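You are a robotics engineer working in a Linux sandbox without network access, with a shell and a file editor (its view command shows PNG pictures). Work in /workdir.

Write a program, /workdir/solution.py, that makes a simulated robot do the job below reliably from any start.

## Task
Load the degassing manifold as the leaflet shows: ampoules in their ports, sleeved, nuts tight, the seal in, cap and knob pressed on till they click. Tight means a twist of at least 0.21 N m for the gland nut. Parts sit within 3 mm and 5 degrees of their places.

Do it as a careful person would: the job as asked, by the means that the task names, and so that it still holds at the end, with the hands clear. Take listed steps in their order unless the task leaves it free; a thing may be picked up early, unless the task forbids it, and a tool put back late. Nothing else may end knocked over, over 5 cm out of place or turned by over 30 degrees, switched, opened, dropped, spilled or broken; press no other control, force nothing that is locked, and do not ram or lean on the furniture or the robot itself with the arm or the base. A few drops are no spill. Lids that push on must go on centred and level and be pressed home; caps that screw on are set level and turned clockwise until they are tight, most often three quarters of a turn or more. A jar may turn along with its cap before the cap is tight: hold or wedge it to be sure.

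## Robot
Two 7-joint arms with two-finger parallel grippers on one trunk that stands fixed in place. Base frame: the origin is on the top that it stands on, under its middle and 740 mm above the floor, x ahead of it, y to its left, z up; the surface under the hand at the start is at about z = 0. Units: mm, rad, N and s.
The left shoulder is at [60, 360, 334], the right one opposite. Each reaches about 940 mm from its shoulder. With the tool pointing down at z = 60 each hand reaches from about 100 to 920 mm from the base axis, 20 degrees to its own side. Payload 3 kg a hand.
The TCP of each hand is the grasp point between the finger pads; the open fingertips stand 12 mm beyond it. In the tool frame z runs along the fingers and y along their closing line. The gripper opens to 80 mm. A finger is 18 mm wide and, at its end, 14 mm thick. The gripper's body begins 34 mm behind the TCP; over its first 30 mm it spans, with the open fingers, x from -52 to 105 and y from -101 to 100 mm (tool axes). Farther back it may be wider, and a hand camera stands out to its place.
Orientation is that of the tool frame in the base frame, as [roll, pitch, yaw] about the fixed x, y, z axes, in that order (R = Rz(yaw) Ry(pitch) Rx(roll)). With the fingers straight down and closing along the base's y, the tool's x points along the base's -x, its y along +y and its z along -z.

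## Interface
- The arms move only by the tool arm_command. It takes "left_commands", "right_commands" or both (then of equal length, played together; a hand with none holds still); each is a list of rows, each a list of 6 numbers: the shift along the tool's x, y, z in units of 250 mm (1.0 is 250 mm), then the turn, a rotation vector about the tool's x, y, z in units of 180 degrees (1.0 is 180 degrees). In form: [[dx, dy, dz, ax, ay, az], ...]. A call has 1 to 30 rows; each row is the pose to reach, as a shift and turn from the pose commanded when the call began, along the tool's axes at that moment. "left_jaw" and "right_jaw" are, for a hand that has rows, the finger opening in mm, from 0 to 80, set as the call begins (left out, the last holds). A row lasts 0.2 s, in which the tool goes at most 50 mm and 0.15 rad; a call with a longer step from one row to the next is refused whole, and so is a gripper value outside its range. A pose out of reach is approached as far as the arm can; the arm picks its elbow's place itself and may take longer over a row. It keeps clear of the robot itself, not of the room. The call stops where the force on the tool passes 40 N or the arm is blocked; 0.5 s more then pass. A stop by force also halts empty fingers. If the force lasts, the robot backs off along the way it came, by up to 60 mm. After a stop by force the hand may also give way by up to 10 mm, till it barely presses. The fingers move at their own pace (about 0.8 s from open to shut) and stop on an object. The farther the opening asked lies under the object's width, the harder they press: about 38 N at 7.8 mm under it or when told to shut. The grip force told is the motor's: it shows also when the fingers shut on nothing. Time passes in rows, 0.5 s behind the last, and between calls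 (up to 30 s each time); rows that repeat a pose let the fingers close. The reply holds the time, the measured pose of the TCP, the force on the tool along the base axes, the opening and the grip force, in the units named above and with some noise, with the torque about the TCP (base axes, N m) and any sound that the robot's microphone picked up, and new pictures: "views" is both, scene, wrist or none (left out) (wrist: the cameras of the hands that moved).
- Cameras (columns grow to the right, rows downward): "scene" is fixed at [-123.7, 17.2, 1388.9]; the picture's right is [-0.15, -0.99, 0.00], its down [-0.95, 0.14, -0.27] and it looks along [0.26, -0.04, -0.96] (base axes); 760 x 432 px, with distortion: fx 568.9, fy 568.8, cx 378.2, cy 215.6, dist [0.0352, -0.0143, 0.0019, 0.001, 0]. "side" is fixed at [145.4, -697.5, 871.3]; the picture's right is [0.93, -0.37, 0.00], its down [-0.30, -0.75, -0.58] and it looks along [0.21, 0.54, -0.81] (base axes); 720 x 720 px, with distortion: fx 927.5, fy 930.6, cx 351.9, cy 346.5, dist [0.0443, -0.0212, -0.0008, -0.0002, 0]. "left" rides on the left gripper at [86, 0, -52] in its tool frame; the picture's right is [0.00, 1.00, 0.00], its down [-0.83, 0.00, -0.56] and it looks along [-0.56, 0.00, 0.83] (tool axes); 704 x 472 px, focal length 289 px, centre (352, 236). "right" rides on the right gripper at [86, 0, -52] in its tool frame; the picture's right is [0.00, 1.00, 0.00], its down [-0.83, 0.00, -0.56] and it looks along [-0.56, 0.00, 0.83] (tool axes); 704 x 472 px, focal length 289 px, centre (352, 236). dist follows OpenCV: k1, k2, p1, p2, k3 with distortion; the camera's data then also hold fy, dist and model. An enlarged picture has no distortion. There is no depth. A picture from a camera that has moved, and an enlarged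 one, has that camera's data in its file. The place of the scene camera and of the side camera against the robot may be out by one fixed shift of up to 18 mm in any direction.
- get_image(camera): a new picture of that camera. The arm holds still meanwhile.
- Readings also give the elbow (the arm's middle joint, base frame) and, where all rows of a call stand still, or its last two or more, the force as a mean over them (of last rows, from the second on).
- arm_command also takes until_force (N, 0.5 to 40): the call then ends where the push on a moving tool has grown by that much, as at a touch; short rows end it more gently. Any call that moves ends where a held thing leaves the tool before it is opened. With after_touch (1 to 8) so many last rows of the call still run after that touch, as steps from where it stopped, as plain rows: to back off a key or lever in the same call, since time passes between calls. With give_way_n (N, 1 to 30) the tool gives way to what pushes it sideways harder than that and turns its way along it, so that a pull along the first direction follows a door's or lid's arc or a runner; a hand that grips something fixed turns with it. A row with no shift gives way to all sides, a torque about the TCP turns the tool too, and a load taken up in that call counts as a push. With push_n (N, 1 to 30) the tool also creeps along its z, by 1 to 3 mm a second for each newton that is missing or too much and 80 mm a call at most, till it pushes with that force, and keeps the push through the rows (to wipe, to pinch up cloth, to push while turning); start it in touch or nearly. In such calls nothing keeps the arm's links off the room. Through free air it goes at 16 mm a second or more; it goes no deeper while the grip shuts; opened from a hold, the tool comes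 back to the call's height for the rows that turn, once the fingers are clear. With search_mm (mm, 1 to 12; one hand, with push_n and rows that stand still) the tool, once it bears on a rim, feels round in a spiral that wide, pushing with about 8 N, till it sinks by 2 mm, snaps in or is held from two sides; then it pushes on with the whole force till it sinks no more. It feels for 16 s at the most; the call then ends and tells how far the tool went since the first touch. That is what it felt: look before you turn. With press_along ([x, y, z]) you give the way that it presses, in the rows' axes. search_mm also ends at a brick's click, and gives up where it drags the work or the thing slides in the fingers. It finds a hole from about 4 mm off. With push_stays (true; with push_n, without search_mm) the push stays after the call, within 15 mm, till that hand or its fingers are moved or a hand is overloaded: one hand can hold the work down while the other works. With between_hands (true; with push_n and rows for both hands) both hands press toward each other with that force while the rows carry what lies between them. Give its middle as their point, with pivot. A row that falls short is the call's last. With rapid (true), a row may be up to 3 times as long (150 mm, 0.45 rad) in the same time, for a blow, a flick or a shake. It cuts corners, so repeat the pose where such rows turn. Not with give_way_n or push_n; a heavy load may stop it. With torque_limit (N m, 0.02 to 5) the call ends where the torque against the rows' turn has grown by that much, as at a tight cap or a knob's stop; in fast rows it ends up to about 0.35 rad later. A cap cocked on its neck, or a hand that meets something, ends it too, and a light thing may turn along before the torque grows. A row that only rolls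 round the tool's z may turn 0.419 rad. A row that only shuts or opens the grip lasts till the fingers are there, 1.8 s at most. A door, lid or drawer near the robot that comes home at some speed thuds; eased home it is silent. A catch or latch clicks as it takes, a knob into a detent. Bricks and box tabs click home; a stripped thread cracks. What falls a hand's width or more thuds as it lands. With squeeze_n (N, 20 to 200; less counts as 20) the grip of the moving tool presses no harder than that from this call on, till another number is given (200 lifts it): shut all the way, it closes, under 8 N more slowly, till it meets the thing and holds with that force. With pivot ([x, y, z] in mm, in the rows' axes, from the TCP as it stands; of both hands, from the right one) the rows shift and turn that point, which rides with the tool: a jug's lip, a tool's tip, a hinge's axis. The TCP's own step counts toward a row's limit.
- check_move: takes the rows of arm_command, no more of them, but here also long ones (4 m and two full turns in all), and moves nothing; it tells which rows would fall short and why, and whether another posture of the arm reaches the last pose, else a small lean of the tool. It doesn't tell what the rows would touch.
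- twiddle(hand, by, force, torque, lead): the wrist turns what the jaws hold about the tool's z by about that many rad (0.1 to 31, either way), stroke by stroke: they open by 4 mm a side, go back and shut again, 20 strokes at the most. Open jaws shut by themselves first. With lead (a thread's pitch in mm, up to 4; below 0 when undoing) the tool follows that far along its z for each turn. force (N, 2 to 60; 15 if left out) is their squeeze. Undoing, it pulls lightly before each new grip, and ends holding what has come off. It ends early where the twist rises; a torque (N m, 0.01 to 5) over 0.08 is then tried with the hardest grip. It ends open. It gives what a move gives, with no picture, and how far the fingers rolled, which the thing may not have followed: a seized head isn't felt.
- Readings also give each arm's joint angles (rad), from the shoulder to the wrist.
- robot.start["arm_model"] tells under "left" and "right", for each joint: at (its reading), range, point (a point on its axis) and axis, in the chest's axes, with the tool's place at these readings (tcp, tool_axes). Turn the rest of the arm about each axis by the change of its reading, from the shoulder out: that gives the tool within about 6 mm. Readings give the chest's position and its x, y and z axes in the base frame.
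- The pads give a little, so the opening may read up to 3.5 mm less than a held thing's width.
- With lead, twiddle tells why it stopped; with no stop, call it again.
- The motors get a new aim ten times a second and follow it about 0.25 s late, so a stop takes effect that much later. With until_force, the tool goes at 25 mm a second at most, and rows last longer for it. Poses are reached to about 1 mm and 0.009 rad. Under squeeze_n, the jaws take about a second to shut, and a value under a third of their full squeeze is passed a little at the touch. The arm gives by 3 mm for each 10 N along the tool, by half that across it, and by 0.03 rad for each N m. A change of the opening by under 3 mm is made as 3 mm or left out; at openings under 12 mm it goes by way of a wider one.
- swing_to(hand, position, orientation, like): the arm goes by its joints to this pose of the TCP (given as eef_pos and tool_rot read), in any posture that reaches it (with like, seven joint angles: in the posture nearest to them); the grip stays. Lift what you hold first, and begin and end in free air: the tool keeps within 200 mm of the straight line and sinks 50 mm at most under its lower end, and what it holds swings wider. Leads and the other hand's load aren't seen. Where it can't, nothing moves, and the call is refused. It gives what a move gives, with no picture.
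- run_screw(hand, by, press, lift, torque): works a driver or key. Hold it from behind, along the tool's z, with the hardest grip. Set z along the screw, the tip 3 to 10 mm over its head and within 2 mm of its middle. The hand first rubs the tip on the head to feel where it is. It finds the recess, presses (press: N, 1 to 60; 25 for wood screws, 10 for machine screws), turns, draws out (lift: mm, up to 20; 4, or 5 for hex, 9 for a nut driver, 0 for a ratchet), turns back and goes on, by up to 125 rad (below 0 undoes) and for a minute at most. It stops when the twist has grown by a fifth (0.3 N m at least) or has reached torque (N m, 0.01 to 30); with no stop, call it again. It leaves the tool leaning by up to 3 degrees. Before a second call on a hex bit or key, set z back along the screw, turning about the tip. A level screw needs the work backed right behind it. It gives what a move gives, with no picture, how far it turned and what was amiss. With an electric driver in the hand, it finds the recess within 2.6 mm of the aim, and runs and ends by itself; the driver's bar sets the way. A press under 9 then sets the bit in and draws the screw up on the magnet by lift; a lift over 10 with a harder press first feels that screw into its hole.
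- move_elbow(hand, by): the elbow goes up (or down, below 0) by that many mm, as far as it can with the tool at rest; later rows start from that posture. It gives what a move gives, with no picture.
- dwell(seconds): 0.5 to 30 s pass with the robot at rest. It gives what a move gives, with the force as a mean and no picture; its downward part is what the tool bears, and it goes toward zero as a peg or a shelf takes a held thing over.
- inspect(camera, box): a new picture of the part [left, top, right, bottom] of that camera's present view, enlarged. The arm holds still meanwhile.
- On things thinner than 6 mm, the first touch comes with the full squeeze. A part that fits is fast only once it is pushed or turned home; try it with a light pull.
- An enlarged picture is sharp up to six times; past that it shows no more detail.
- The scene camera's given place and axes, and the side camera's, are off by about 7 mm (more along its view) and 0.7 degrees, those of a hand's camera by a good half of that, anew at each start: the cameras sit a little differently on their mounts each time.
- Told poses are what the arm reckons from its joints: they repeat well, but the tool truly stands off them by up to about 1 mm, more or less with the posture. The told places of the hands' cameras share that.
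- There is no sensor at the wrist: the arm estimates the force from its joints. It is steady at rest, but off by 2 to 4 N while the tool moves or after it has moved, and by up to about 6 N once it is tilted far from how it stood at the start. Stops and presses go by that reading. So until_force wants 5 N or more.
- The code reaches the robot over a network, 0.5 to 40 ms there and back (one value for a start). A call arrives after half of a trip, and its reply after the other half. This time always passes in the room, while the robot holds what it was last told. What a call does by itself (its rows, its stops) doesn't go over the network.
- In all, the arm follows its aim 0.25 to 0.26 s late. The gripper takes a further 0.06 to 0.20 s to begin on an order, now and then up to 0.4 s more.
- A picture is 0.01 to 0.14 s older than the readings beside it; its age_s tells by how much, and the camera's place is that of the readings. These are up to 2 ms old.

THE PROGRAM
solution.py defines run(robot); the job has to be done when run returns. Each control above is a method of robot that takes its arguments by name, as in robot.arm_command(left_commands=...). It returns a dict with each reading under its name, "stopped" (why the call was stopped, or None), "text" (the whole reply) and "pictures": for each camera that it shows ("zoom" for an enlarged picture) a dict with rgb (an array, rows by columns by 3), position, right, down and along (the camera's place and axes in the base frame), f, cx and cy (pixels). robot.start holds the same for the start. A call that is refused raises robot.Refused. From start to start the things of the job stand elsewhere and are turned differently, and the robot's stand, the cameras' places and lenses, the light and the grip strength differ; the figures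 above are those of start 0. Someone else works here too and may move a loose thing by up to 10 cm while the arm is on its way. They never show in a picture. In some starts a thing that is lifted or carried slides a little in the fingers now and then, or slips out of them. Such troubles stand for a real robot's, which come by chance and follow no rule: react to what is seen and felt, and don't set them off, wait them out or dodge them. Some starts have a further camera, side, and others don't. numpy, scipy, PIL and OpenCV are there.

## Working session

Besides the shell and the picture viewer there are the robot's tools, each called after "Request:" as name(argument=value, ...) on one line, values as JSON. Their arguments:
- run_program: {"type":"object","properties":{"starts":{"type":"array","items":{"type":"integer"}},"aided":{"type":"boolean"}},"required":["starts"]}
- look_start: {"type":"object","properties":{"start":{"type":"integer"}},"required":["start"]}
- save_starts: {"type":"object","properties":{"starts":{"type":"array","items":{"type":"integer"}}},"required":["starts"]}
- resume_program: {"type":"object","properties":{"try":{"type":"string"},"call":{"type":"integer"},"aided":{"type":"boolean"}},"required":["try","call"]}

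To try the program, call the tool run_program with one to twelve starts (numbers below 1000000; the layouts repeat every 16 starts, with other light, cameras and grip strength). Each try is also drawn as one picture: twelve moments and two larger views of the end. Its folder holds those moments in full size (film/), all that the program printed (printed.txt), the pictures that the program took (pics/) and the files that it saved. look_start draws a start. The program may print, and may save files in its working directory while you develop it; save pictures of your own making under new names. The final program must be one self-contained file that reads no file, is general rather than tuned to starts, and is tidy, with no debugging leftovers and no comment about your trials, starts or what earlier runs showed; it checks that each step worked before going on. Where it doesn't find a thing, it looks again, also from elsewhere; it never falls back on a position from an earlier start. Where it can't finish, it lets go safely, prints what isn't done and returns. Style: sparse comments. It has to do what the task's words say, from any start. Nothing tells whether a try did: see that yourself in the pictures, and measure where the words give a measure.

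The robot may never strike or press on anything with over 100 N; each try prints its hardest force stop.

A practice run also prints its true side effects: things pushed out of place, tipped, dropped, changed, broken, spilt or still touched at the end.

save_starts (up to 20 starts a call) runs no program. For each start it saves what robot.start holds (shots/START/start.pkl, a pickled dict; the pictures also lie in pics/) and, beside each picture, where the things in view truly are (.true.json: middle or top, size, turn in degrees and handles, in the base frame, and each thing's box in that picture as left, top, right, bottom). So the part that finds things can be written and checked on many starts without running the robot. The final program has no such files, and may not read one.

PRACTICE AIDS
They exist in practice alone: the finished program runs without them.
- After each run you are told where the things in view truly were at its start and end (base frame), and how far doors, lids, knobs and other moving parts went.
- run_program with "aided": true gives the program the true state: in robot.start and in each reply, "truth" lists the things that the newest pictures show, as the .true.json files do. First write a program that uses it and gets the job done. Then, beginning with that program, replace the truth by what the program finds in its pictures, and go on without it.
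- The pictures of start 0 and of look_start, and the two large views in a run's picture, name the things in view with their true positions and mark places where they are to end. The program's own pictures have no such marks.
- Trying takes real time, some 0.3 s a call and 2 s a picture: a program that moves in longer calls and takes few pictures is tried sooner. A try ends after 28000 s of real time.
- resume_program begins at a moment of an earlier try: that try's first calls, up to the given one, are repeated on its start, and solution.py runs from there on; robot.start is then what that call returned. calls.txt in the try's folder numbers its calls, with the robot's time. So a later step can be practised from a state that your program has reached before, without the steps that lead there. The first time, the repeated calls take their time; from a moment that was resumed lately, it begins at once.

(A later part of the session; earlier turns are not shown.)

```bash
cd /workdir && cat src/b_arm.py
```

```text
# Upright solid: a rectangle widened by radius; slope leans its front face back.
Prism = namedtuple("Prism", "x y top radius half_x half_y yaw slope bottom", defaults=(0, 0, 0, 0, -999))
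# How an arm stands at the start of a straight move.
Plan = namedtuple("Plan", "cost arm q position axes opening", defaults=(None,))
# Room that the hand keeps from things and over the bench.
TRAVEL, WORK = (12, 34), (2, 1)


def gap(prisms, points, radii=0.0):
    """Least distance of each set of points (or balls) from the prisms, counted up to 40 mm."""
    radii = np.broadcast_to(radii, points.shape[:-1])
    least = np.full(points.shape[:-1], 40.0)
    for b in prisms:
        dx, dy, z = points[..., 0] - b.x, points[..., 1] - b.y, points[..., 2]
        reach = radii + b.radius + np.hypot(b.half_x, b.half_y) + 40
        near = (z - radii < b.top + 40) & (abs(dx) < reach) & (abs(dy) < reach)
        dx, dy, z = dx[near], dy[near], z[near]
        u, v = dx * np.cos(b.yaw) + dy * np.sin(b.yaw), dy * np.cos(b.yaw) - dx * np.sin(b.yaw)
        u = np.maximum(u - b.half_x, (b.slope * z - u - b.half_x) / np.hypot(1, b.slope))
        v = abs(v) - b.half_y
        side = np.hypot(np.maximum(u, 0), np.maximum(v, 0)) + np.minimum(np.maximum(u, v), 0) - b.radius
        end = np.maximum(z - b.top, b.bottom - z)
        distance = np.hypot(np.maximum(side, 0), np.maximum(end, 0))
        inside = np.minimum(np.maximum(side, end), 0)
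        least[near] = np.minimum(least[near], distance + inside - radii[near])
    return least.min(-1)


def hand_points(opening):
    """Points on the gripper's outside, in the tool frame."""
    half, flanks = opening / 2, grid([-1, 1], np.linspace(-96, 96, 9), [-62, -103])
    flanks[:, 0] *= 27 - abs(flanks[:, 1]) / 11
    return np.vstack([
        flanks,
        grid([-18, -6, 6, 18], np.linspace(-94, 94, 17), [-34]),
        grid([-18, 0, 18], [-101, 101], [-45, -70]),
        grid([-52, -30], [-16, 0, 16], [-44, -79]),
        grid([-11, 0, 11], [-13, 0, 13], [-11, 11]) @ spin([0, -0.6, 0]).T + [91, 0, -67],
        [[45, 0, -82], [65, 0, -74]],
        grid([-9, 0, 9], [-half, half], [12, 2, -8]),
        grid([-6, 6], [-half - 14, half + 14], [12]),
        grid([-9, 0, 9], [-half - 14, half + 14], [8, -8]),
        grid([-11, 11], [-half - 26, half + 26], [-24]),
    ])


def balls(a, b, radius, count):
    return np.c_[np.linspace(a, b, count), np.full(count, radius)]


class Arm:
    """One arm's kinematics and shape, and what it was last told."""

    def __init__(self, start, side):
        model, chest = start["arm_model"][side], np.array(start["chest position"])
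        self.side, self.sign = side, 1 if side == "left" else -1
        self.zero = np.array(model["at"])
        self.low, self.high = np.array(model["range"]).T
        self.points, self.axes = model["point"] + chest, unit(np.array(model["axis"]))
        self.tcp = model["tcp"] + chest
        self.tool = Rotation.from_matrix(np.transpose(model["tool_axes"])).as_matrix()
        self.shoulder, _, upper, elbow, wrist, _, flange = self.points
        s, a, z = self.shoulder, self.axes, self.tool[:, 2]
        fore, plate = a[4] * np.sign(a[4] @ (wrist - elbow)), -self.sign * a[5]
        hand = np.vstack([balls([0, -70, -70], [0, 70, -70], 42, 5), [[93, 0, -65, 20], [0, 0, -10, 30]]])
        hand[:, :3] = hand[:, :3] @ self.tool.T + self.tcp
        links = [
            (0, balls(s - 72 * a[1], s + 72 * a[1], 60, 5)),
            (2, balls(s, upper - 60 * unit(upper - s), 60, 6)),
            (3, balls(elbow - 56 * a[3], elbow + 56 * a[3], 58, 3)),
            (4, balls(wrist - 310 * fore, wrist - 170 * fore, 58, 4)),
            (4, balls(wrist - 150 * fore + 45 * plate, wrist + 78 * plate, 52, 4)),
            (5, balls(wrist, flange - 107 * z, 50, 3)),
            (5, balls(flange - 145 * z, flange - 30 * z, 46, 4)),
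            (6, hand),
        ]
        self.link = np.concatenate([[k] * len(b) for k, b in links])
        self.centres, self.radii = np.hsplit(np.vstack([b for _, b in links]), [3])
        self.radii = self.radii[:, 0]
        self.read(start)
        self.aim = self.pose
        self.mount, self.cast = np.zeros(6), np.ones(3)
        self.held = None
        position, axes = np.array([[370.0, 330 * self.sign, 550]]), tool_axes(np.zeros(1))
        q = self.solve(position, axes, self.seeds(position, axes, False)[1][:1], 30)[0]
        self.parking = Plan(0, self, q[0], position[0], axes[0])

    def read(self, reply):
        value = lambda name: np.array(reply[f"{self.side}_{name}"], float)
        self.q, self.width = value("joint angles"), float(value("gripper_width"))
        self.pose = value("eef_pos"), Rotation.from_euler("xyz", value("tool_rot")).as_matrix()
        self.force = value("ft_force")

    def frames(self, q):
        turn, shift, turns, shifts = np.eye(3), np.zeros(3), [], []
        for axis, point, angle in zip(self.axes, self.points, (q - self.zero).T):
            k, angle = np.cross(np.eye(3), axis), angle[:, None, None]
            joint = np.eye(3) + np.sin(angle) * k + (1 - np.cos(angle)) * (k @ k)
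            shift = shift + (turn @ (point - joint @ point)[..., None])[..., 0]
            turn = turn @ joint
            turns.append(turn)
            shifts.append(shift)
        return np.stack(turns, 1), np.stack(shifts, 1)

    def forward(self, q):
        turns, shifts = self.frames(q)
        return turns[:, 6] @ self.tcp + shifts[:, 6], turns[:, 6] @ self.tool

    def shape(self, q):
        turns, shifts = self.frames(q)
        return (turns[:, self.link] @ self.centres[..., None])[..., 0] + shifts[:, self.link]

    def solve(self, position, axes, q, rounds):
        """Postures for the given tool poses, from the postures q, and which of them were found."""
        middle = (self.low + self.high) / 2
        for _ in range(rounds):
            turns, shifts = self.frames(q)
            tcp = turns[:, 6] @ self.tcp + shifts[:, 6]
            twist = Rotation.from_matrix(axes @ (turns[:, 6] @ self.tool).transpose(0, 2, 1)).as_rotvec()
            error = np.c_[(position - tcp) / 300, twist]
            about = (turns @ self.axes[..., None])[..., 0]
            pivots = (turns @ self.points[..., None])[..., 0] + shifts
            jacobian = np.concatenate([np.cross(about, tcp[:, None] - pivots) / 300, about], 2)
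            normal = jacobian.transpose(0, 2, 1) @ jacobian + 3e-4 * np.eye(6)
            step = (jacobian @ np.linalg.solve(normal, error[..., None]))[..., 0]
            q = middle + wrap(q + step / np.maximum(1, abs(step).max(1, keepdims=True) / 0.4) - middle)
            q[:, 3] = np.maximum(q[:, 3], 0.52)
        return q, abs(error).max(1) < 2e-3

    def seeds(self, position, axes, unusual):
        """Starting postures for each tool pose: the plain one, or many with the elbow and wrist turned."""
        if unusual:
            q = np.random.default_rng(0).uniform([-1.7, -0.3, 0, 1.5, -3, -0.5, 0], [1.7, 1.3, 1, 2.9, 3, 2, 0], (40, 7))
            q[:, 2] = -q[:, 0] * (0.5 + q[:, 2] / 2)
        else:
            q = np.array([[-0.7 * turn, 0.3, turn, 2, 0, 0.8, 0] for turn in (0, -0.5, 0.5)])
        index = np.repeat(np.arange(len(axes)), len(q))
        q = np.tile(q, (len(axes), 1))
        out = position[index] - self.shoulder
        q[:, 0] += self.axes[0, 2] * np.arctan2(out[:, 1], out[:, 0])
        rest = self.forward(q)[1].transpose(0, 2, 1) @ axes[index]
        roll = np.arctan2(rest[:, 1, 0] - rest[:, 0, 1], rest[:, 0, 0] + rest[:, 1, 1])
        q[:, 6] = roll * np.sign(self.axes[6] @ self.tool[:, 2])
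        return index, q

    def freedom(self, q):
        return np.minimum(q - self.low, self.high - q).min(-1)


class Planner:
    """Chooses postures and ways that keep the arms off the bench's things and each other."""

    def __init__(self, arms):
        self.arms = arms
        self.trunk = [Prism(0, 0, 60, 52), Prism(-15, 0, 130, 50), Prism(-40, 0, 2000, 45)]
        self.trunk_corners = [np.vstack([ring(45, 0), ring(45, 330)])]
        for arm in arms:
            x, y, _ = arm.shoulder
            self.trunk += [Prism(x, y, 148, 105.5, bottom=28), Prism(x, y, 280, 86), Prism(-16, y, 30, 0, 84, 98)]
            self.trunk_corners += [grid([-100, 68], [y - 98, y + 98], [0, 30]), np.vstack([ring(70, 0, y), ring(70, 330, y)]) + [x, 0, 0]]

    def hand_room(self, position, axes, points, things, margins):
        points = points @ axes.transpose(0, 2, 1) + position[:, None]
        room, height = np.minimum(gap(things, points) - margins[0], gap(self.trunk, points)), points[..., 2].min(1) - margins[1]
        return np.where(height > 0, room, np.minimum(room, height))

    def arm_room(self, arm, q, things, other_parked=False):
        def apart(a, mine, b, theirs):
            distance = np.linalg.norm(a[:, :, None] - b[:, None], axis=-1) - mine[:, None] - theirs
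            return distance.min((1, 2))

        other = next(a for a in self.arms if a is not arm)
        beside = other.shape((other.parking.q if other_parked else other.q)[None])
        centres, link, radii = arm.shape(q), arm.link, arm.radii
        outer, hand, inner = (link >= 3) & (link < 6), link == 6, link < 3
        return np.minimum.reduce([
            gap(things, centres[:, outer], radii[outer]) - 12,
            gap(self.trunk, centres[:, outer], radii[outer]),
            (centres[:, outer, 2] - radii[outer]).min(1) - 15,
            apart(centres[:, link > 0], radii[link > 0], beside, other.radii) - (12 if other_parked else 22),
            apart(centres[:, link > 4], radii[link > 4], centres[:, inner], radii[inner]) - 15,
            apart(centres[:, hand], radii[hand], centres[:, link == 4][:, :5], radii[link == 4][:5]) - 5,
        ])

    def options(self, arm, path, axes, opening, things, spared=(), unusual=False):
        """Plans, best first, for a straight path (positions by orientation) that starts in free air.

        Along the path the hand may come close to the things, and the spared ones don't count."""
        others, points = [b for b in things if b not in spared], hand_points(opening)
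        room = self.hand_room(path[0], axes, points, things, TRAVEL)
        for position in path[1:]:
            room = np.minimum(room, self.hand_room(position, axes, points, others, WORK))
        path, axes, room = path[:, room > 0], axes[room > 0], room[room > 0]
        if not len(axes):
            return []
        index, q = arm.seeds(path[0], axes, unusual)
        first, cost = q, 4 / (room[index] + 1.5)
        for step, position in enumerate(path):
            q, found = arm.solve(position[index], axes[index], q, 8 if step else 30)
            first = first if step else q
            keep = found & (arm.freedom(q) > 0.07)
            if not keep.any():
                return []
            index, q, first, cost = index[keep], q[keep], first[keep], cost[keep]
            slack = self.arm_room(arm, q, things, other_parked=True)
            strain = np.maximum(0, np.c_[0.45 - arm.freedom(q), 0.9 - q[:, 3], 0.6 - abs(q[:, 5])]) @ [6, 3, 4]
            cost = cost + (strain + 0.06 * np.maximum(0, 20 - slack)) / len(path) + np.where(slack > 0, 0, np.inf)
        cost += 0.3 * abs(first - arm.q).max(1) + 0.4 * abs(first[:, [2, 4]]).sum(1) + 0.1 * abs(first[:, 6] + 0.8)
        return [Plan(cost[i], arm, first[i], path[0, index[i]], axes[index[i]], opening)
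                for i in np.argsort(cost) if np.isfinite(cost[i])]

    def room(self, arm, q, points, things, margins):
        return np.minimum(self.hand_room(*arm.forward(q), points, things, margins), self.arm_room(arm, q, things))

    def stops(self, arm, goal):
        """Postures that a way from the present one to goal may lead through."""
        between = np.linspace(arm.q, goal, 5)
        position, axes = arm.forward(between)
        position[1:4] = np.linspace(position[0], position[4], 5)[1:4]
        inward = level(arm.shoulder - position)
        stops = [arm.solve(position + lift * UP + pull * inward, axes, between, 15)[0]
                 for lift in (0, 50, 130, 260) for pull in (-120, 0, 120)]
        hubs = grid([arm.q[0], goal[0], -0.3], [-0.5, 0], [0], [2.3], [0], [1.2], [arm.q[6], goal[6]])
        scatter = np.repeat(between, 8, 0) + np.random.default_rng(0).normal(0, 0.35, (40, 7))
        stops = np.vstack(stops + [hubs, scatter])
        return stops[arm.freedom(stops) > 0.08]

    def way(self, arm, goal, points, things, refused):
        """The postures to swing through, ending with goal."""
        def clear(a, b):
            if any(abs(np.r_[a, b] - pair).max() < 0.1 for pair in refused):
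                return False
            q = np.linspace(a, b, int(abs(b - a).max() / 0.03) + 3)
            tcp = arm.forward(q)[0]
            if np.linalg.norm(tcp - np.linspace(tcp[0], tcp[-1], len(q)), axis=1).max() > 170:
                return False
            if tcp[:, 2].min() < min(tcp[0, 2], tcp[-1, 2]) - 40:
                return False
            room = self.room(arm, q, points, things, TRAVEL)
            tight_ends = [min(room[i], 0) - 1 + 30 * abs(q - q[i]).max(1) for i in (0, -1)]
            return (room >= np.minimum(0, np.minimum(*tight_ends))).all()

        if clear(arm.q, goal):
            return [goal]
        stops = self.stops(arm, goal)
        nodes = np.vstack([arm.q, goal, stops[self.room(arm, stops, points, things, TRAVEL) > 5]])
        change = abs(nodes[:, None] - nodes)
        tilt = 1 + arm.forward(nodes)[1][:, 2, 2]
        time = 1 + change.max(2) + 0.3 * change.sum(2) + 4 * tilt
        checked = set()
        for _ in range(400):
            before = dijkstra(time, indices=0, return_predecessors=True)[1]
            if before[1] < 0:
                break
            route = [1]
            while route[0]:
                route.insert(0, before[route[0]])
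            for leg in zip(route, route[1:]):
                if leg not in checked and not clear(*nodes[list(leg)]):
                    time[leg] = 0
                    break
                checked.add(leg)
            else:
                return list(nodes[route[1:]])
        raise Mishap("there is no clear way for the arm")
```

```bash
cd /workdir && ls runs/044; cat tmp/sum.sh; cat runs/044/*66*/printed.txt | cut -c1-220 | head -120
```

```text
#!/bin/bash
for d in runs/$1_start*; do echo "== $d $(tail -1 $d/out.txt | cut -c1-100) loads=$(grep -c '== load.* 0 cpu' $d/out.txt) $(grep '== load' $d/out.txt | tail -1 | grep -o 'cpu.*')"; grep -E "MISHAP|thumb|blocked|force|left the| sweep |rack|thud|heard" $d/out.txt | grep -v "snap" | cut -c1-${2:-150}; cat $d/printed.txt | head -3; donels: cannot access 'runs/044': No such file or directory
cat: 'runs/044/*66*/printed.txt': No such file or directory
```

```bash
cd /workdir && ls -d runs/044*; grep -v "swing" runs/044_start66/out.txt | cut -c1-260 | head -120
```

```text
runs/044_start106
runs/044_start63
runs/044_start64
runs/044_start65
runs/044_start66
runs/044_start71
runs/044_start77
runs/044_start78
34 39.4 survey [235.85 149.9    0.  ] [354.86 150.87   0.01] [396.63 248.96  -0.01] [array([ 0.07, -2.94, -0.32,  0.  ,  0.  ,  0.  ]), array([ 1.05,  0.12, -0.92, -0.  ,  0.  ,  0.  ])] [<yellow ampoule [355.4  87.3   0. ] [0. 0. 1.]>, <green ampoule [355.4 1
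34 39.4 free <brass nut [448.7 -28.5   0. ] [0. 0. 1.]> <left cost 2.0 at [450. -32.  71.] z [-0.22  0.52 -0.83] y [0.92 0.38 0.  ] open 46.0>
38 48.1 approach <brass nut [448.7 -28.5   0. ] [0. 0. 1.]> <brass nut [450.4 -29.7   0. ] [0. 0. 1.]> <left cost 2.0 at [452. -33.  71.] z [-0.22  0.52 -0.83] y [0.92 0.38 0.  ] open 46.0>
43 55.5 picked <brass nut [-6.3 -0.  15.7] [ 0.56  0.   -0.83]> 30.4
50 64.5 put <brass nut [410.9 -50.1   0. ] [0. 0. 1.]> <left cost 0.3 at [413. -53.  72.] z [-0.28  0.49 -0.83] y [0.87 0.5  0.  ] open 46.4>
50 64.5 free <brass nut [78.7 35.1  0. ] [0. 0. 1.]> <left cost 3.0 at [80. 35. 71.] z [-0.29  0.04 -0.96] y [-0.13 -0.99  0.  ] open 46.0>
54 71.0 approach <brass nut [78.7 35.1  0. ] [0. 0. 1.]> <brass nut [79.8 34.9  0. ] [0. 0. 1.]> <left cost 3.0 at [82. 35. 71.] z [-0.29  0.04 -0.96] y [-0.13 -0.99  0.  ] open 46.0>
59 78.6 picked <brass nut [ 2.7 -0.  15.3] [-0.29  0.   -0.96]> 29.6
67 91.3 put <brass nut [ 435.9 -125.1    0. ] [0. 0. 1.]> <left cost 0.8 at [ 438. -125.   71.] z [-0.29 -0.08 -0.96] y [ 0.26 -0.97  0.  ] open 45.6>
67 91.3 free <orange knob [57.7 98.1  0. ] [0. 0. 1.]> <right cost 1.9 at [58. 98. 71.] z [ 0.  0. -1.] y [ 0.26 -0.97  0.  ] open 46.0>
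73 102.3 approach <orange knob [57.7 98.1  0. ] [0. 0. 1.]> <orange knob [58.6 97.1  0. ] [0. 0. 1.]> <right cost 1.9 at [59. 97. 71.] z [ 0.  0. -1.] y [ 0.26 -0.97  0.  ] open 46.0>
78 109.2 picked <orange knob [-0.2  0.  16.6] [ 0. -0. -1.]> 29.2
86 123.4 put <orange knob [ 360.9 -100.1    0. ] [0. 0. 1.]> <right cost 2.9 at [ 361. -100.   72.] z [ 0.  0. -1.] y [-1.  0.  0.] open 45.2>
86 123.4 free <blue cap [228.9 418.7   0. ] [0. 0. 1.]> <right cost 2.3 at [231. 417.  71.] z [-0.35  0.26 -0.9 ] y [-0.61 -0.79  0.  ] open 52.0>
90 131.8 approach <blue cap [228.9 418.7   0. ] [0. 0. 1.]> <blue cap [228.4 418.2   0. ] [0. 0. 1.]> <right cost 2.3 at [230. 417.  71.] z [-0.35  0.26 -0.9 ] y [-0.61 -0.79  0.  ] open 52.0>
95 138.3 picked <blue cap [ 4.4  0.1 15.9] [-0.43 -0.01 -0.9 ]> 35.5
103 155.5 put <blue cap [ 435.9 -225.1    0. ] [0. 0. 1.]> <right cost 1.1 at [ 438. -227.   71.] z [-0.38  0.22 -0.9 ] y [-0.5  -0.87  0.  ] open 51.5>
103 155.5 free <white sleeve [134.6 233.    0. ] [0. 0. 1.]> <right cost 3.5 at [136. 232.  71.] z [-0.18  0.23 -0.96] y [-0.79 -0.61  0.  ] open 36.0>
107 161.8 approach <white sleeve [134.6 233.    0. ] [0. 0. 1.]> <white sleeve [134.3 232.7   0. ] [0. 0. 1.]> <right cost 3.5 at [135. 231.  71.] z [-0.18  0.23 -0.96] y [-0.79 -0.61  0.  ] open 36.0>
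112 169.2 picked <white sleeve [ 2.9  0.  15.4] [-0.29 -0.   -0.96]> 19.9
120 182.8 put <white sleeve [135.9 124.9   0. ] [0. 0. 1.]> <right cost 1.6 at [137. 126.  71.] z [-0.15 -0.26 -0.96] y [ 0.87 -0.5   0.  ] open 35.9>
120 182.8 free <white sleeve [ 52.7 491.    0. ] [0. 0. 1.]> <left cost 4.8 at [ 53. 496.  71.] z [-0.   -0.78 -0.62] y [-1.  0.  0.] open 48.0>
125 198.7 approach <white sleeve [ 52.7 491.    0. ] [0. 0. 1.]> <white sleeve [ 54. 491.   0.] [0. 0. 1.]> <left cost 4.8 at [ 54. 496.  71.] z [-0.   -0.78 -0.62] y [-1.  0.  0.] open 48.0>
130 206.3 picked <white sleeve [-9.8  0.  13.8] [ 0.78 -0.   -0.62]> 19.9
138 225.3 put <white sleeve [ 285.9 -100.1    0. ] [0. 0. 1.]> <left cost 1.3 at [ 286. -105.   71.] z [ 0.    0.78 -0.62] y [ 1. -0.  0.] open 35.9>
138 225.3 free <white sleeve [ 56.5 230.6   0. ] [0. 0. 1.]> <left cost 5.0 at [ 57. 226.  71.] z [-0.1   0.78 -0.62] y [0.99 0.13 0.  ] open 48.0>
142 232.7 approach <white sleeve [ 56.5 230.6   0. ] [0. 0. 1.]> <white sleeve [ 57.2 230.4   0. ] [0. 0. 1.]> <left cost 5.0 at [ 58. 226.  71.] z [-0.1   0.78 -0.62] y [0.99 0.13 0.  ] open 48.0>
147 240.5 picked <white sleeve [-10.2   0.   13.5] [ 0.78 -0.   -0.62]> 20.3
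155 257.1 put <white sleeve [135.9 -25.1   0. ] [0. 0. 1.]> <left cost 0.9 at [136. -29.  71.] z [ 0.    0.78 -0.62] y [ 1. -0.  0.] open 36.3>
155 257.1 free <brown seal [151.9 437.9   0. ] [0. 0. 1.]> <left cost 5.7 at [158. 442.  71.] z [-0.62 -0.48 -0.62] y [-0.61  0.79  0.  ] open 56.0>
159 265.3 approach <brown seal [151.9 437.9   0. ] [0. 0. 1.]> <brown seal [152.5 437.3   0. ] [0. 0. 1.]> <left cost 5.7 at [158. 442.  71.] z [-0.62 -0.48 -0.62] y [-0.61  0.79  0.  ] open 56.0>
164 272.8 picked <brown seal [-8.1  0.  15.5] [ 0.78 -0.   -0.62]> 26.1
164 272.8 MISHAP clear_corners 0 there is no free spot on the bench
165 280.5 MISHAP clear_corners 1 there is no free spot on the bench
165 280.5 MISHAP clear_corners 2 there is no free spot on the bench
165 280.5 MISHAP clear_corners 3 there is no free spot on the bench
165 280.5 MISHAP clear_corners 4 there is no free spot on the bench
165 280.5 MISHAP clear_corners 5 there is no free spot on the bench
165 280.5 MISHAP clear_corners 6 there is no free spot on the bench
165 280.5 MISHAP clear_corners 7 there is no free spot on the bench
173 323.8 put <brown seal [ 235.9 -175.1    0. ] [0. 0. 1.]> <left cost 1.0 at [ 242. -179.   71.] z [-0.68  0.39 -0.62] y [0.5  0.87 0.  ] open 42.1>
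END
```

```bash
cd /workdir && cat src/d_bench.py src/c_wpart.py
```

```text
class Bench:
    """What is known of the things on the bench, and how it is found in pictures."""

    HOLES = grid([0], [-63, -21, 21, 63], [0])
    LEAFLET_FACE = np.array([[1, 0, 0], [0, 1, 0], [0.51, 0, 1]])
    FAIR_MATCH = 0.45

    def __init__(self, trunk_corners):
        self.trunk_corners = trunk_corners
        self.manifold = self.rack = self.leaflet = None
        self.loose, self.fitted = [], []

    def place(self, along, z=0.0):
        return placed([0, along, z], self.manifold)

    def floor(self, point):
        """The spot under a point that a part would rest on: on the bench, or on the manifold's plate."""
        x, y, _ = (point - self.place(0)) @ spin(self.manifold[2] * UP)
        return np.r_[point[:2], 10 if abs(x) < 50 and abs(y) < 200 else 0]

    def named(self, name, colour):
        return [p for p in self.loose if (p.kind, p.colour) == (name, colour)]

    def fitted_at(self, along, name):
        return next((p for p in self.fitted if p.kind == name and np.linalg.norm((p.foot - self.place(along))[:2]) < 9), None)

    def missing(self):
        known = [(p.kind, p.colour) for p in self.loose + self.fitted]
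        wanted = [(name, colour) for name, colour, _ in STEPS]
        return [sort for sort in dict.fromkeys(wanted) if known.count(sort) < wanted.count(sort)]

    def on_manifold(self):
        return [Part(name, None, self.place(along), UP) for along, name in FITTINGS.items()] + self.fitted

    def at(self, along):
        """The solids that stand at one place of the manifold."""
        x, y, _ = self.place(along)
        top, radius = {GAUGE: (58, 15), VENT: (66, 12)}.get(along, (54, 11))
        return [Prism(x, y, top, radius)] + [p.prism for p in self.fitted if np.hypot(*(p.foot[:2] - [x, y])) < 20]

    def fixtures(self):
        x, y, yaw = self.manifold
        return [Prism(x, y, 10, 0, 50, 200, yaw), Prism(x, y, 38, 0, 20, 180, yaw),
                Prism(*self.rack[:2], 26, 0, 19, 90, self.rack[2]), Prism(*self.rack[:2], 7, 0, 13, 114, self.rack[2]),
                Prism(*placed([96, 0, 0], self.leaflet)[:2], 275, 0, 106, 220, self.leaflet[2], 0.5)]

    def things(self):
        if self.manifold is None:
            return [Prism(650, 0, 330, 0, 400, 900)]
        x, y, _ = self.manifold
        # The room beside and behind the work is not looked at, so the arms stay out of it.
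        beyond = [Prism(x + 500, y + side * 720, 420, 0, 400, 200) for side in (-1, 1)]
        beyond += [Prism(0, side * (max(side * y + 720, 520) + 200), 2000, 0, 2000, 200) for side in (-1, 1)]
        beyond += [Prism(x + 580, y, 2000, 0, 200, 2000)]
        return self.fixtures() + beyond + [b for along in FITTINGS for b in self.at(along)] + [p.prism for p in self.loose]

    def extent(self, step):
        """The x and y values that the bench is searched over."""
        return np.arange(-110, self.leaflet[0] + 160, step), self.manifold[1] + np.arange(-560, 561, step)

    def find_fixtures(self, views):
        """Finds the manifold, the rack and the leaflet roughly, and tells whether all three were there."""
        border = lambda *size: frame(*size, step=20)[:, :3]
        face = lambda ys, zs: grid([0], ys, zs) @ self.LEAFLET_FACE
        yaws, ys, zs = np.linspace(-0.6, 0.6, 13), np.linspace(-200, 200, 11), np.linspace(20, 180, 5)
        plate = [("blue", border(43, 193, 10), 1), ("blue", border(58, 208, 0), -1), ("white", border(12, 170, 38), 0.5)]
        manifold, plate_fit = find_pattern(views, plate, np.arange(150, 600, 12), np.arange(-400, 401, 12), yaws)
        x, y, yaw = manifold
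        beside = np.vstack([grid([-26, 26], np.linspace(-80, 80, 9), [12]), grid([-10, 0, 10], [-120, 120], [0])])
        rack = [("white", border(14, 85, 25), 1), ("white", beside, -1), ("blue", border(30, 100, 10), -1)]
        rack, rack_fit = find_pattern(views, rack, x + np.arange(-200, 250, 8), y + np.arange(-200, 201, 8), yaw + yaws[3:-3])
        leaflet = [("white", np.vstack([face(ys, [8]), face([-204, 204], zs)]), 1),
                   ("white", np.vstack([face(ys, [0]) - [10, 0, 0], face([-220, 220], zs)]), -1)]
        leaflet, leaflet_fit = find_pattern(views, leaflet, x + np.arange(80, 350, 8), y + np.arange(-200, 201, 8), yaws[3:-3])
        if min(plate_fit / 2, rack_fit, leaflet_fit) > 0.3:
            self.manifold, self.rack, self.leaflet = manifold, rack, leaflet
        return self.manifold is not None

    def refine_fixtures(self, views):
        def refine(pose, edges, solid):
            pivot, shown = pose * [1, 1, 0], {}
            for view in views:
                shown[view] = found = view.unhidden(moved(edges, spin(pose[2] * UP), pivot))
                if solid:
                    found[:, 2] *= (np.cross(found[:, 3:], UP) * (view.position - found[:, :3])).sum(1) < 0
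            shift, turn, _ = fit_pose(views, shown, pivot, np.array([10, 10, 0, 0.05]), (14, 8, 4, 3), "white")
            return pose + np.r_[shift[:2], turn]

        half_rack = np.vstack([line([18, -89, 25], [18, 89, 25]), line([12, 113, 3], [-12, 113, 3], 1)])
        self.rack = refine(self.rack, np.vstack([half_rack, moved(half_rack, spin(np.pi * UP), 0)]), True)
        corners = np.array([[0, 210, 200], [0, 210, 0], [0, -210, 0], [0, -210, 200]]) @ self.LEAFLET_FACE
        self.leaflet = refine(self.leaflet, np.vstack([line(a, b) for a, b in zip(corners, corners[1:])]), False)

    def manifold_edges(self, view, hiding=()):
        """The edges of the manifold and its load that show in a view."""
        parts, hiding, edges = self.on_manifold(), list(hiding), []
        for part in sorted(parts, key=lambda p: np.linalg.norm(p.focus - view.position)):
            capped = any(p.kind in ("nut", "cap") and p is not part and np.linalg.norm((p.foot - part.foot)[:2]) < 9 for p in parts)
            if part.kind != "ampoule" and not capped:
                edges.append(view.unhidden(part.outline(view.position)[0], hiding))
            hiding.append(part.hull())
        for half_x, half_y, top in ((20, 180, 38), (50, 200, 10)):
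            edges.append(view.unhidden(moved(frame(half_x, half_y, top), spin(self.manifold[2] * UP), self.place(0)), hiding))
            hiding.append(placed(grid([-half_x, half_x], [-half_y, half_y], [10, top]), self.manifold))
        return np.vstack(edges)

    def fit_mount(self, views):
        """How a camera sits on its hand, from views of the manifold taken round the tool's axis. Sets the manifold right."""
        def model(view, values):
            view.correct(values[:6])
            return moved(edges[view], spin(values[8] * UP), np.r_[values[6:8], 0])

        prior = values = np.r_[np.zeros(6), self.manifold]
        leeway = np.array([4, 4, 4, 0.006, 0.006, 0.006, 10, 10, 0.05])
        for top, reaches, colour in ((11, (25, 15, 8, 5), "blue"), (39, (4, 3, 2), None), (99, (1.5, 1, 1), None)):
            back = spin(-self.manifold[2] * UP)
            edges = {view: moved(self.manifold_edges(view), back, -back @ self.place(0)) for view in views}
            edges = {view: found[found[:, 2] < top] for view, found in edges.items()}
            values, share = fit_edges(views, model, values, prior, leeway, reaches, colour)
            self.manifold = values[6:]
        if not share > 0.5:
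            self.manifold = prior[6:]
            raise Mishap("the manifold is not seen clearly")
        return values[:6]

    def find_place(self, view, along, hiding):
        """Where a place of the manifold is, as this view and the arm's readings have it."""
        edges = self.manifold_edges(view, hiding)
        shifts = grid(np.arange(-3, 3.1, 0.5), np.arange(-3, 3.1, 0.5), [0])
        rough = shifts[(view.support(edges, shifts).sum(1) - 0.3 * (shifts ** 2).sum(1)).argmax()]
        pivot = self.place(along) + rough
        edges = {view: edges + np.r_[rough, 0, 0, 0]}
        shift, _, share = fit_pose([view], edges, pivot, np.array([1.5, 1.5, 0.4, 0.01]), (1.5, 1, 0.7))
        if not share > 0.35:
            raise Mishap("its place is not seen clearly")
        return pivot + shift

    def recognise(self, view, guesses, span):
        """Notes down the part, if one of the guesses fits the view within span of where it is."""
        part, score = match(view, guesses, (-span, span), (-span, span), (0, 0))
        if score < self.FAIR_MATCH or view.read(view.clear, view.project(part.hull())).mean() < 0.7:
            return None
        if part.kind != "ampoule" and gap(self.fixtures()[:-1], part.middle[None]) < 4:
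            return None
        if part.lying:
            part = match(view, [part.turned(turn * UP) for turn in np.linspace(-0.2, 0.2, 7)], (-2, 2), (-2, 2), (0, 0))[0]
        part = adjust(view, part, (3, 3, 0, 0.1 * part.lying))
        self.loose = [p for p in self.loose if np.linalg.norm(p.middle - part.middle) > 17] + [part]
        return part

    def identify(self, view, part):
        """Sees from close by what is there where a part was, and which way up."""
        near = [p for p in self.loose if np.linalg.norm(p.middle - part.middle) < 17]
        self.loose = [p for p in self.loose if p not in near]
        fallen = [p for p in self.guesses(part.focus, [(part.kind, part.colour)]) if p.kind == part.kind]
        return self.recognise(view, [part, *near, *fallen] + [part.flipped] * (part.kind in ONE_WAY_UP), 10)

    def guesses(self, spot, fallen):
        """The ways in which a part may stand over a spot, or one of the fallen sorts may have landed there."""
        parts = [Part(name, kind.colour, spot, UP) for name, kind in KINDS.items() if kind.colour]
        parts += [Part(name, colour, spot, -UP) for name, colour in fallen if name in ONE_WAY_UP]
        parts += [Part(name, colour, spot, axis) for name, colour in fallen if name not in ("ampoule", "seal") for axis in ring(1, 0, count=24)]
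        floors = {self.floor(spot + step)[2] if fallen else 0 for step in ring(15, 0, count=4)}
        parts = [part.resting(np.r_[spot[:2], z]) for part in parts for z in floors]
        return [part.moved((spot - part.focus) * [1, 1, 0]) for part in parts]

    def solids(self):
        """The corners of what may hide a loose part."""
        leaflet = placed(grid([0, 190], [-210, 210], [0, 265]) @ self.LEAFLET_FACE, self.leaflet)
        rack = [block(self.rack, 18, 89, 25), block(self.rack, 12, 113, 5)]
        return [*self.trunk_corners, leaflet, *rack, block(self.manifold, 20, 180, 38), *(p.hull() for p in self.on_manifold())]

    def in_sight(self, view, spots, scale):
        hidden = np.maximum(view.cover(self.solids(), 2), cv2.dilate(1 - view.clear, np.ones((25, 25))))
        return view.shows_well(spots, scale) & (view.read(hidden, view.project(spots)) < 0.5)

    def find_parts(self, view, thorough=False):
        """Brings the loose parts up to date from a view. A thorough look also finds those that have fallen."""
        hiding = self.solids()
        hidden = view.cover(hiding, 2)
        for part in list(self.loose):
            spot = part.middle * [1, 1, 0]
            if part in self.loose and view.shows_well(part.hull()).all() and not view.read(hidden, view.project(spot)):
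                self.loose.remove(part)
                self.recognise(view, [part], 10)
        for hole in placed(self.HOLES, self.rack):
            colours = [colour for name, colour in self.missing() if name == "ampoule"]
            if colours and view.shows_well(hole + 45 * UP) and gap([p.prism for p in self.loose], hole[None]) > 3:
                self.recognise(view, [Part("ampoule", colour, hole, UP) for colour in LEAFLET_COLOURS], 7)
        if not thorough:
            hiding.append(block(self.manifold, 50, 200, 10))
        for seed in self.busy_spots(view, hiding):
            fallen = self.missing() if thorough else []
            rough, score = match(view, self.guesses(seed, fallen), (-16, 16), (-16, 16), (0, 0))
            if score > 0:
                self.recognise(view, self.guesses(rough.focus, fallen), 10)

    def busy_spots(self, view, hiding):
        """Spots of the bench, one after the other, where the view has edges that nothing known accounts for."""
        xs, ys = self.extent(3)
        spots = grid(xs, ys, [12])
        pixels, weight = view.project(spots), view.shows_well(spots) * view.scale(spots)
        edges = cv2.GaussianBlur(ramp(view.edge_maps().max(0), 0.5, 1), (0, 0), 1.5) * (1 - view.cover(hiding, 3))
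        for _ in range(60):
            unknown = edges * (1 - view.cover([p.hull() for p in self.loose], 5))
            busy = cv2.GaussianBlur((view.read(unknown, pixels) * weight).reshape(len(xs), -1), (0, 0), 3.5)
            if busy.max() < 0.07:
                return
            spot = spots[busy.argmax()]
            weight = weight * (np.linalg.norm(spots - spot, axis=1) > 18)
            yield spot


@dataclass(eq=False, frozen=True)
class Part:
    """A round part; its axis runs from its foot to its top."""
    kind: str
    colour: str
    foot: np.ndarray
    axis: np.ndarray

    @property
    def middle(self):
        return self.foot + KINDS[self.kind].height / 2 * self.axis

    @property
    def focus(self):
        """The middle of what shows of it."""
        return self.foot + np.mean(PROFILES[self.kind], 0)[1] * self.axis

    @property
    def upright(self):
        return self.axis[2] > 0.7

    @property
    def lying(self):
        return abs(self.axis[2]) <= 0.7

    @property
    def heading(self):
        return np.arctan2(self.axis[1], self.axis[0])

    @property
    def flipped(self):
        return replace(self, foot=2 * self.middle - self.foot, axis=-self.axis)

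    @property
    def prism(self):
        kind, (x, y, z) = KINDS[self.kind], self.middle
        if self.lying:
            return Prism(x, y, z + kind.radius, 0, kind.height / 2, kind.radius, self.heading)
        return Prism(x, y, z + kind.height / 2, kind.radius)

    @property
    def axes(self):
        across = unit(np.cross(self.axis, np.eye(3)[abs(self.axis).argmin()]))
        return np.c_[across, np.cross(self.axis, across), self.axis]

    def moved(self, shift, axes=np.eye(3)):
        return replace(self, foot=axes @ self.foot + shift, axis=axes @ self.axis)

    def turned(self, rotvec):
        """The same part, turned about its middle."""
        return self.moved(-self.middle).moved(self.middle, spin(rotvec))

    def width(self, direction):
        kind, along = KINDS[self.kind], min(1, abs(self.axis @ direction))
        return kind.height * along + 2 * kind.radius * np.sqrt(1 - along ** 2)

    def resting(self, spot):
        """The same part as it comes to rest with its middle over the spot."""
        part = replace(self, axis=level(self.axis) if self.lying else UP * (1 if self.upright or self.kind not in ONE_WAY_UP else -1))
        return part.moved(spot + part.width(UP) / 2 * UP - part.middle)

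    def hull(self):
        profile = [(6, 0), (6, 64)] if self.kind == "ampoule" else PROFILES[self.kind]
        return np.vstack([ring(radius, z, count=12) for radius, z in profile]) @ self.axes.T + self.foot

    def outline(self, eye):
        """The edges that show from eye, spots on the part's faces, and the share of the view that each spot stands for."""
        axes, out = self.axes, ring(1, 0, count=40)
        eye = (eye - self.foot) @ axes
        profile = np.array(PROFILES[self.kind], float)
        steps = np.diff(profile, axis=0)
        facing = steps[:, 1:] * (out @ eye - profile[1:, :1]) - steps[:, :1] * (eye[2] - profile[1:, 1:])
        shows, (dr, dz) = np.pad(facing > 0, ((1, 1), (0, 0))), np.pad(unit(steps), ((1, 1), (0, 0))).T
        bends = dr[:-1] * dz[1:] - dz[:-1] * dr[1:]
        edges = [rim(radius, z, count=40)[(before ^ after) & (bend >= 0) | before & after & (abs(bend) > 0.9)]
                 for (radius, z), before, after, bend in zip(profile, shows, shows[1:], bends) if radius]
        bearing, distance = np.arctan2(eye[1], eye[0]), np.hypot(*eye[:2])
        for low, high in zip(profile, profile[1:]):
            if high[1] - low[1] > 5 and distance > low[0]:
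                for angle in bearing + np.arccos(low[0] / distance) * np.array([-1, 1]):
                    lift = np.array([[np.cos(angle), np.sin(angle), 0], UP])
                    edges.append(line(low @ lift, high @ lift, 2))
        middles = (profile[1:] + profile[:-1]) / 2
        spots = np.vstack([ring(radius, z, count=40) for radius, z in middles])
        shares = (np.maximum(facing, 0) * middles[:, :1]).ravel()
        return moved(np.vstack(edges), axes, self.foot), spots[shares > 0] @ axes.T + self.foot, shares[shares > 0] / shares.sum()


def match(view, guesses, *spans):
    """Tries each guess at a part, shifted within the spans (x, y, z; from, to). Gives the best fit and its score."""
    def best(part, spans, step):
        shifts = grid(*[np.arange(np.ceil(low / step), np.floor(high / step) + 1) * step for low, high in spans])
        edges, spots, shares = part.outline(view.position)
        pixels = view.project(spots + shifts[:, None])
        seen = view.read(view.clear, pixels) * shares
        tint = np.maximum(view.read(view.colour(part.colour), pixels), 0.45 * view.read(view.glare, pixels))
        tint = (tint * seen).sum(1) / np.maximum(seen.sum(1), 0.5)
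        scores = view.support(edges, shifts).sum(1) / (len(edges) / 2 + 50) + np.interp(tint, [0, 0.4, 1], [-0.9, 0, 0.2])
        return part.moved(shifts[scores.argmax()]), scores.max()

    step = min(1.5, 2.5 / view.scale(guesses[0].middle))
    rough = sorted((best(part, spans, step) for part in guesses), key=lambda fit: -fit[1])
    near = [(-step, step) if low < high else (0, 0) for low, high in spans]
    return max((best(part, near, step / 3) for part, _ in rough[:5]), key=lambda fit: fit[1])


def fit_pose(views, edges, pivot, leeway, reaches, colour=None):
    """The shift, and the turn about the upright through pivot, that put edges where the views show them."""
    def model(view, values):
        change = values * leeway
        return moved(edges[view] - np.r_[pivot, 0, 0, 0], spin(change[3] * UP), pivot + change[:3])

    values, share = fit_edges(views, model, np.zeros(4), np.zeros(4), np.ones(4), reaches, colour)
    return values[:3] * leeway[:3], values[3] * leeway[3], share


def adjust(view, part, leeway):
    edges = view.unhidden(part.outline(view.position)[0])
    shift, turn, _ = fit_pose([view], {view: edges}, part.middle, np.array(leeway), (2, 1, 0.7))
    return part.turned(turn * UP).moved(shift)


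def seen_in_hand(view, held):
    """How a part sits in the fingers, along which it may have slid."""
    tcp, axes = view.tool
    part = held.moved(tcp, axes)
    seen, score = match(view, [part], (0, 0), (0, 0), (-17, 13))
    if score < 0.1:
        raise Mishap(f"the {held.kind} sits askew in the fingers")
    slid = abs(seen.foot[2] - part.foot[2]) > 1.3
    seen = adjust(view, seen, (0.3, 0.3, 2, 0)) if slid else adjust(view, part, (1, 1, 0.4, 0))
    return seen.moved(-tcp).moved(0, axes.T)
```

```bash
cd /workdir && cat dev/mock.py | head -120; cat tmp/ed.py; ls shots | tr '\n' ' '
```

```text
"""Kinematic mock with perfect sight. usage: mock.py mode starts...; mode: n plain, t random troubles"""
import sys,os,pickle,copy,time,numpy as np,types
sys.path.insert(0,'/workdir/tmp'); sys.path.insert(0,'/workdir/dev'); from truth import truth
from logs import kind_of,MS
from scipy.spatial.transform import Rotation as Rot
class Refused(Exception): pass
def make(n,mode):
    G={}; exec(compile(open(os.environ.get('SOL','/workdir/solution.py')).read(),'solution.py','exec'),G); g=types.SimpleNamespace(**G); UP=g.UP; rng=np.random.default_rng(n); TT=truth(n%16)
    P=[g.Part(kind_of(t),g.KINDS[kind_of(t)].colour or t['name'].split()[0],np.r_[t['centre'][:2],0.],UP) for t in TT if kind_of(t)]
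    M=np.r_[MS[n%16],0.]; L=next(t for t in TT if 'leaflet' in t['name']); yaw=np.radians(L['yaw']+90)
    world=g.Bench([]); world.manifold,world.rack,world.leaflet=M,M+[120,0,0],np.r_[g.placed([-96,0,0],[*L['centre'][:2],yaw])[:2],yaw]; world.loose=P
    def drop(p,around,spread,keep):
        for _ in range(500):
            a=rng.uniform(0,6.28); spot=around*[1,1,0]+rng.uniform(.3,1)*spread*np.array([np.cos(a),np.sin(a),0])
            if g.gap(world.things()+[g.Prism(0,0,99,50),g.Prism(-16,360,99,0,84,98),g.Prism(-16,-360,99,0,84,98)],spot[None]+3*UP)>g.KINDS[p.kind].radius+keep and spot[0]>60: break
        return p.resting(spot)
    class Mock:
        def __init__(s):
            s.Refused=Refused; s.start=pickle.load(open(f'/workdir/shots/{n%16}/start.pkl','rb'))
            s.arms={h:g.Arm(s.start,h) for h in('left','right')}; s.t=0; s.held={}; s.events=[]
        def reply(s,stopped=None,text=''):
            r=dict(stopped=stopped,text=text,time=round(s.t,1))
            for h,a in s.arms.items():
                r[h+'_eef_pos']=a.pose[0].tolist(); r[h+'_tool_rot']=Rot.from_matrix(a.pose[1]).as_euler('xyz').tolist(); r[h+'_joint angles']=a.q.tolist()
                r[h+'_gripper_width']=a.width; r[h+'_ft_force']=r[h+'_moment']=[0,0,0]; r[h+'_finger_force']=0
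            return r
        def dwell(s,seconds): return s.reply()
        def swing_to(s,hand,position,orientation,like):
            a=s.arms[hand]; s.t+=1+1.3*abs(a.q-like).max(); old=a.pose[0]; a.q=np.array(like); a.pose=np.array(position),Rot.from_euler('xyz',orientation).as_matrix()
            if mode=='t' and hand in s.held and s.held[hand].kind!='ampoule' and rng.random()<.08:
                p=s.held.pop(hand); a.width=0; b=rng.uniform(0,6.28); k=rng.random()
                p=g.replace(p,axis=UP if k<.2 or p.kind=='seal' else -UP if k<.45 else np.array([np.cos(b),np.sin(b),0]))
                world.loose.append(drop(p,(old+position)/2,80,3)); s.events.append(('drop',world.loose[-1])); return s.reply('left the tool','left the tool')
            near=[p for p in world.loose if p.kind!='ampoule' and np.linalg.norm(p.middle-position)<80]
            if mode=='t' and near and hand not in s.held and rng.random()<.1:
                world.loose.remove(near[0]); world.loose.append(drop(near[0],near[0].middle,100,10)); s.events.append(('move',world.loose[-1]))
            return s.reply()
        def arm_command(s,**k):
            h='left' if 'left_commands' in k else 'right'; a=s.arms[h]; rows=np.array(k[h+'_commands']); assert len(rows)<=30
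            d=np.diff(np.vstack([np.zeros(6),rows]),axis=0); assert np.linalg.norm(d[:,:3],axis=1).max()*250<=50.01,'step'
            assert np.linalg.norm(d[:,3:],axis=1).max()*np.pi<=(0.419 if not abs(d[:,:5]).any() else 0.15),'turn'
            p,R=a.pose; s.t+=0.5+0.2*len(rows)
            if h+'_jaw' in k:
                old=a.width; a.width=k[h+'_jaw']; assert 0<=a.width<=80
                if h in s.held:
                    t=s.held.pop(h).moved(p,R); (world.fitted if t.middle[2]>40 else world.loose).append(t if t.middle[2]>40 else t.resting(t.middle*[1,1,0]))
                if a.width==0:
                    for t in world.loose+world.fitted:
                        m=(t.middle-p)@R
                        if (abs(m)<[11,old/2,19]).all() and (t in world.loose or t.kind=='nut'):
                            (world.loose if t in world.loose else world.fitted).remove(t); t=t.moved(-p).moved(0,R.T); s.held[h]=t.moved(-t.middle*[0,1,0]); a.width=t.width(np.array([0,1,0])); break
            for r in rows:
                pose=p+R@r[:3]*250,R@Rot.from_rotvec(r[3:]*np.pi).as_matrix()
                q,ok=a.solve(pose[0][None],pose[1][None],a.q[None],8)
                if not ok[0] or a.freedom(q[0])<0: return s.reply(None,'out of reach')
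                a.q=q[0]; a.pose=pose
            if 'torque_limit' in k: a.width=59.9-a.width if a.width!=30 else 29.4
            return s.reply(None,'snap' if k.get('until_force',0) in(22,32) else '')
        def get_image(s,camera): return dict(pictures={camera:dict(s.start['pictures'][camera],rgb=np.full((4,4,3),90,np.uint8)+np.arange(4,dtype=np.uint8)[:,None]*np.arange(4,dtype=np.uint8)[:,None,None])},text='',stopped=None)
        def inspect(s,camera,box): r=s.get_image(camera); r['pictures']={'zoom':r['pictures'][camera]}; return r
    B=g.Bench
    def ff(b,v): b.manifold,b.rack,b.leaflet=world.manifold,world.rack,world.leaflet; return True
    def sees(v,p): return np.linalg.norm((p.middle-v.position)[:2])<max(v.position[2],130)*(1.5 if v.position[2]>380 else .9)
    def fp(b,v,thorough=False):
        known=[p for p in b.loose if sees(v,p)]; b.loose=[p for p in b.loose if p not in known]
        for p in world.loose:
            if sees(v,p) and (p.upright or thorough or any(np.linalg.norm(p.middle-k.middle)<10 for k in known)) and all(np.linalg.norm(p.middle-k.middle)>12 for k in b.loose): b.loose.append(g.replace(p))
    def rec(b,v,guesses,span):
        for p in world.loose:
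            if np.linalg.norm(p.middle-guesses[0].middle)<span+8 and p.kind in [x.kind for x in guesses]:
                b.loose=[k for k in b.loose if np.linalg.norm(k.middle-p.middle)>17]+[g.replace(p)]; return b.loose[-1]
    B.in_sight=lambda b,v,spots,scale: np.linalg.norm((spots-v.position)[:,:2],axis=1)<max(v.position[2],130)*(1.4 if v.position[2]>380 else .8)
    B.find_fixtures=ff; B.refine_fixtures=lambda *a:None; B.fit_mount=lambda *a:np.zeros(6); B.find_parts=fp; B.recognise=rec; B.find_place=lambda b,v,along,h:b.place(along)
    G['seen_in_hand']=lambda v,h:h; G['match']=lambda v,p,*a:(p[0],1)
    return G,Mock(),world
if __name__=='__main__':
  for n in map(int,sys.argv[2:]):
    os.makedirs(f'/tmp/mock/{n}',exist_ok=True); os.chdir(f'/tmp/mock/{n}')
    G,m,w=make(n,sys.argv[1]); t=time.time(); G['run'](m)
    o=open('out.txt').read(); print(n,len(w.fitted)==15,'sim',round(m.t),'cpu',round(time.time()-t),'mishaps',o.count('MISHAP'),'gazes',o.count('gaze'),'free',o.count(' free '),'sweep',o.count(' sweep '),'events',len(m.events),flush=True)
def sub(path, a, b):
    path='/workdir/'+path; s=open(path).read(); assert s.count(a)==1,(path,a,s.count(a)); open(path,'w').write(s.replace(a,b))
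def between(path, a, b, new):
    path='/workdir/'+path; s=open(path).read(); assert s.count(a)==1,(path,a,s.count(a)); i=s.index(a); j=s.index(b,i+1) if b else len(s); open(path,'w').write(s[:i]+new+s[j:])
0 1 10 11 12 13 14 15 2 3 4 5 6 7 8 9 
```

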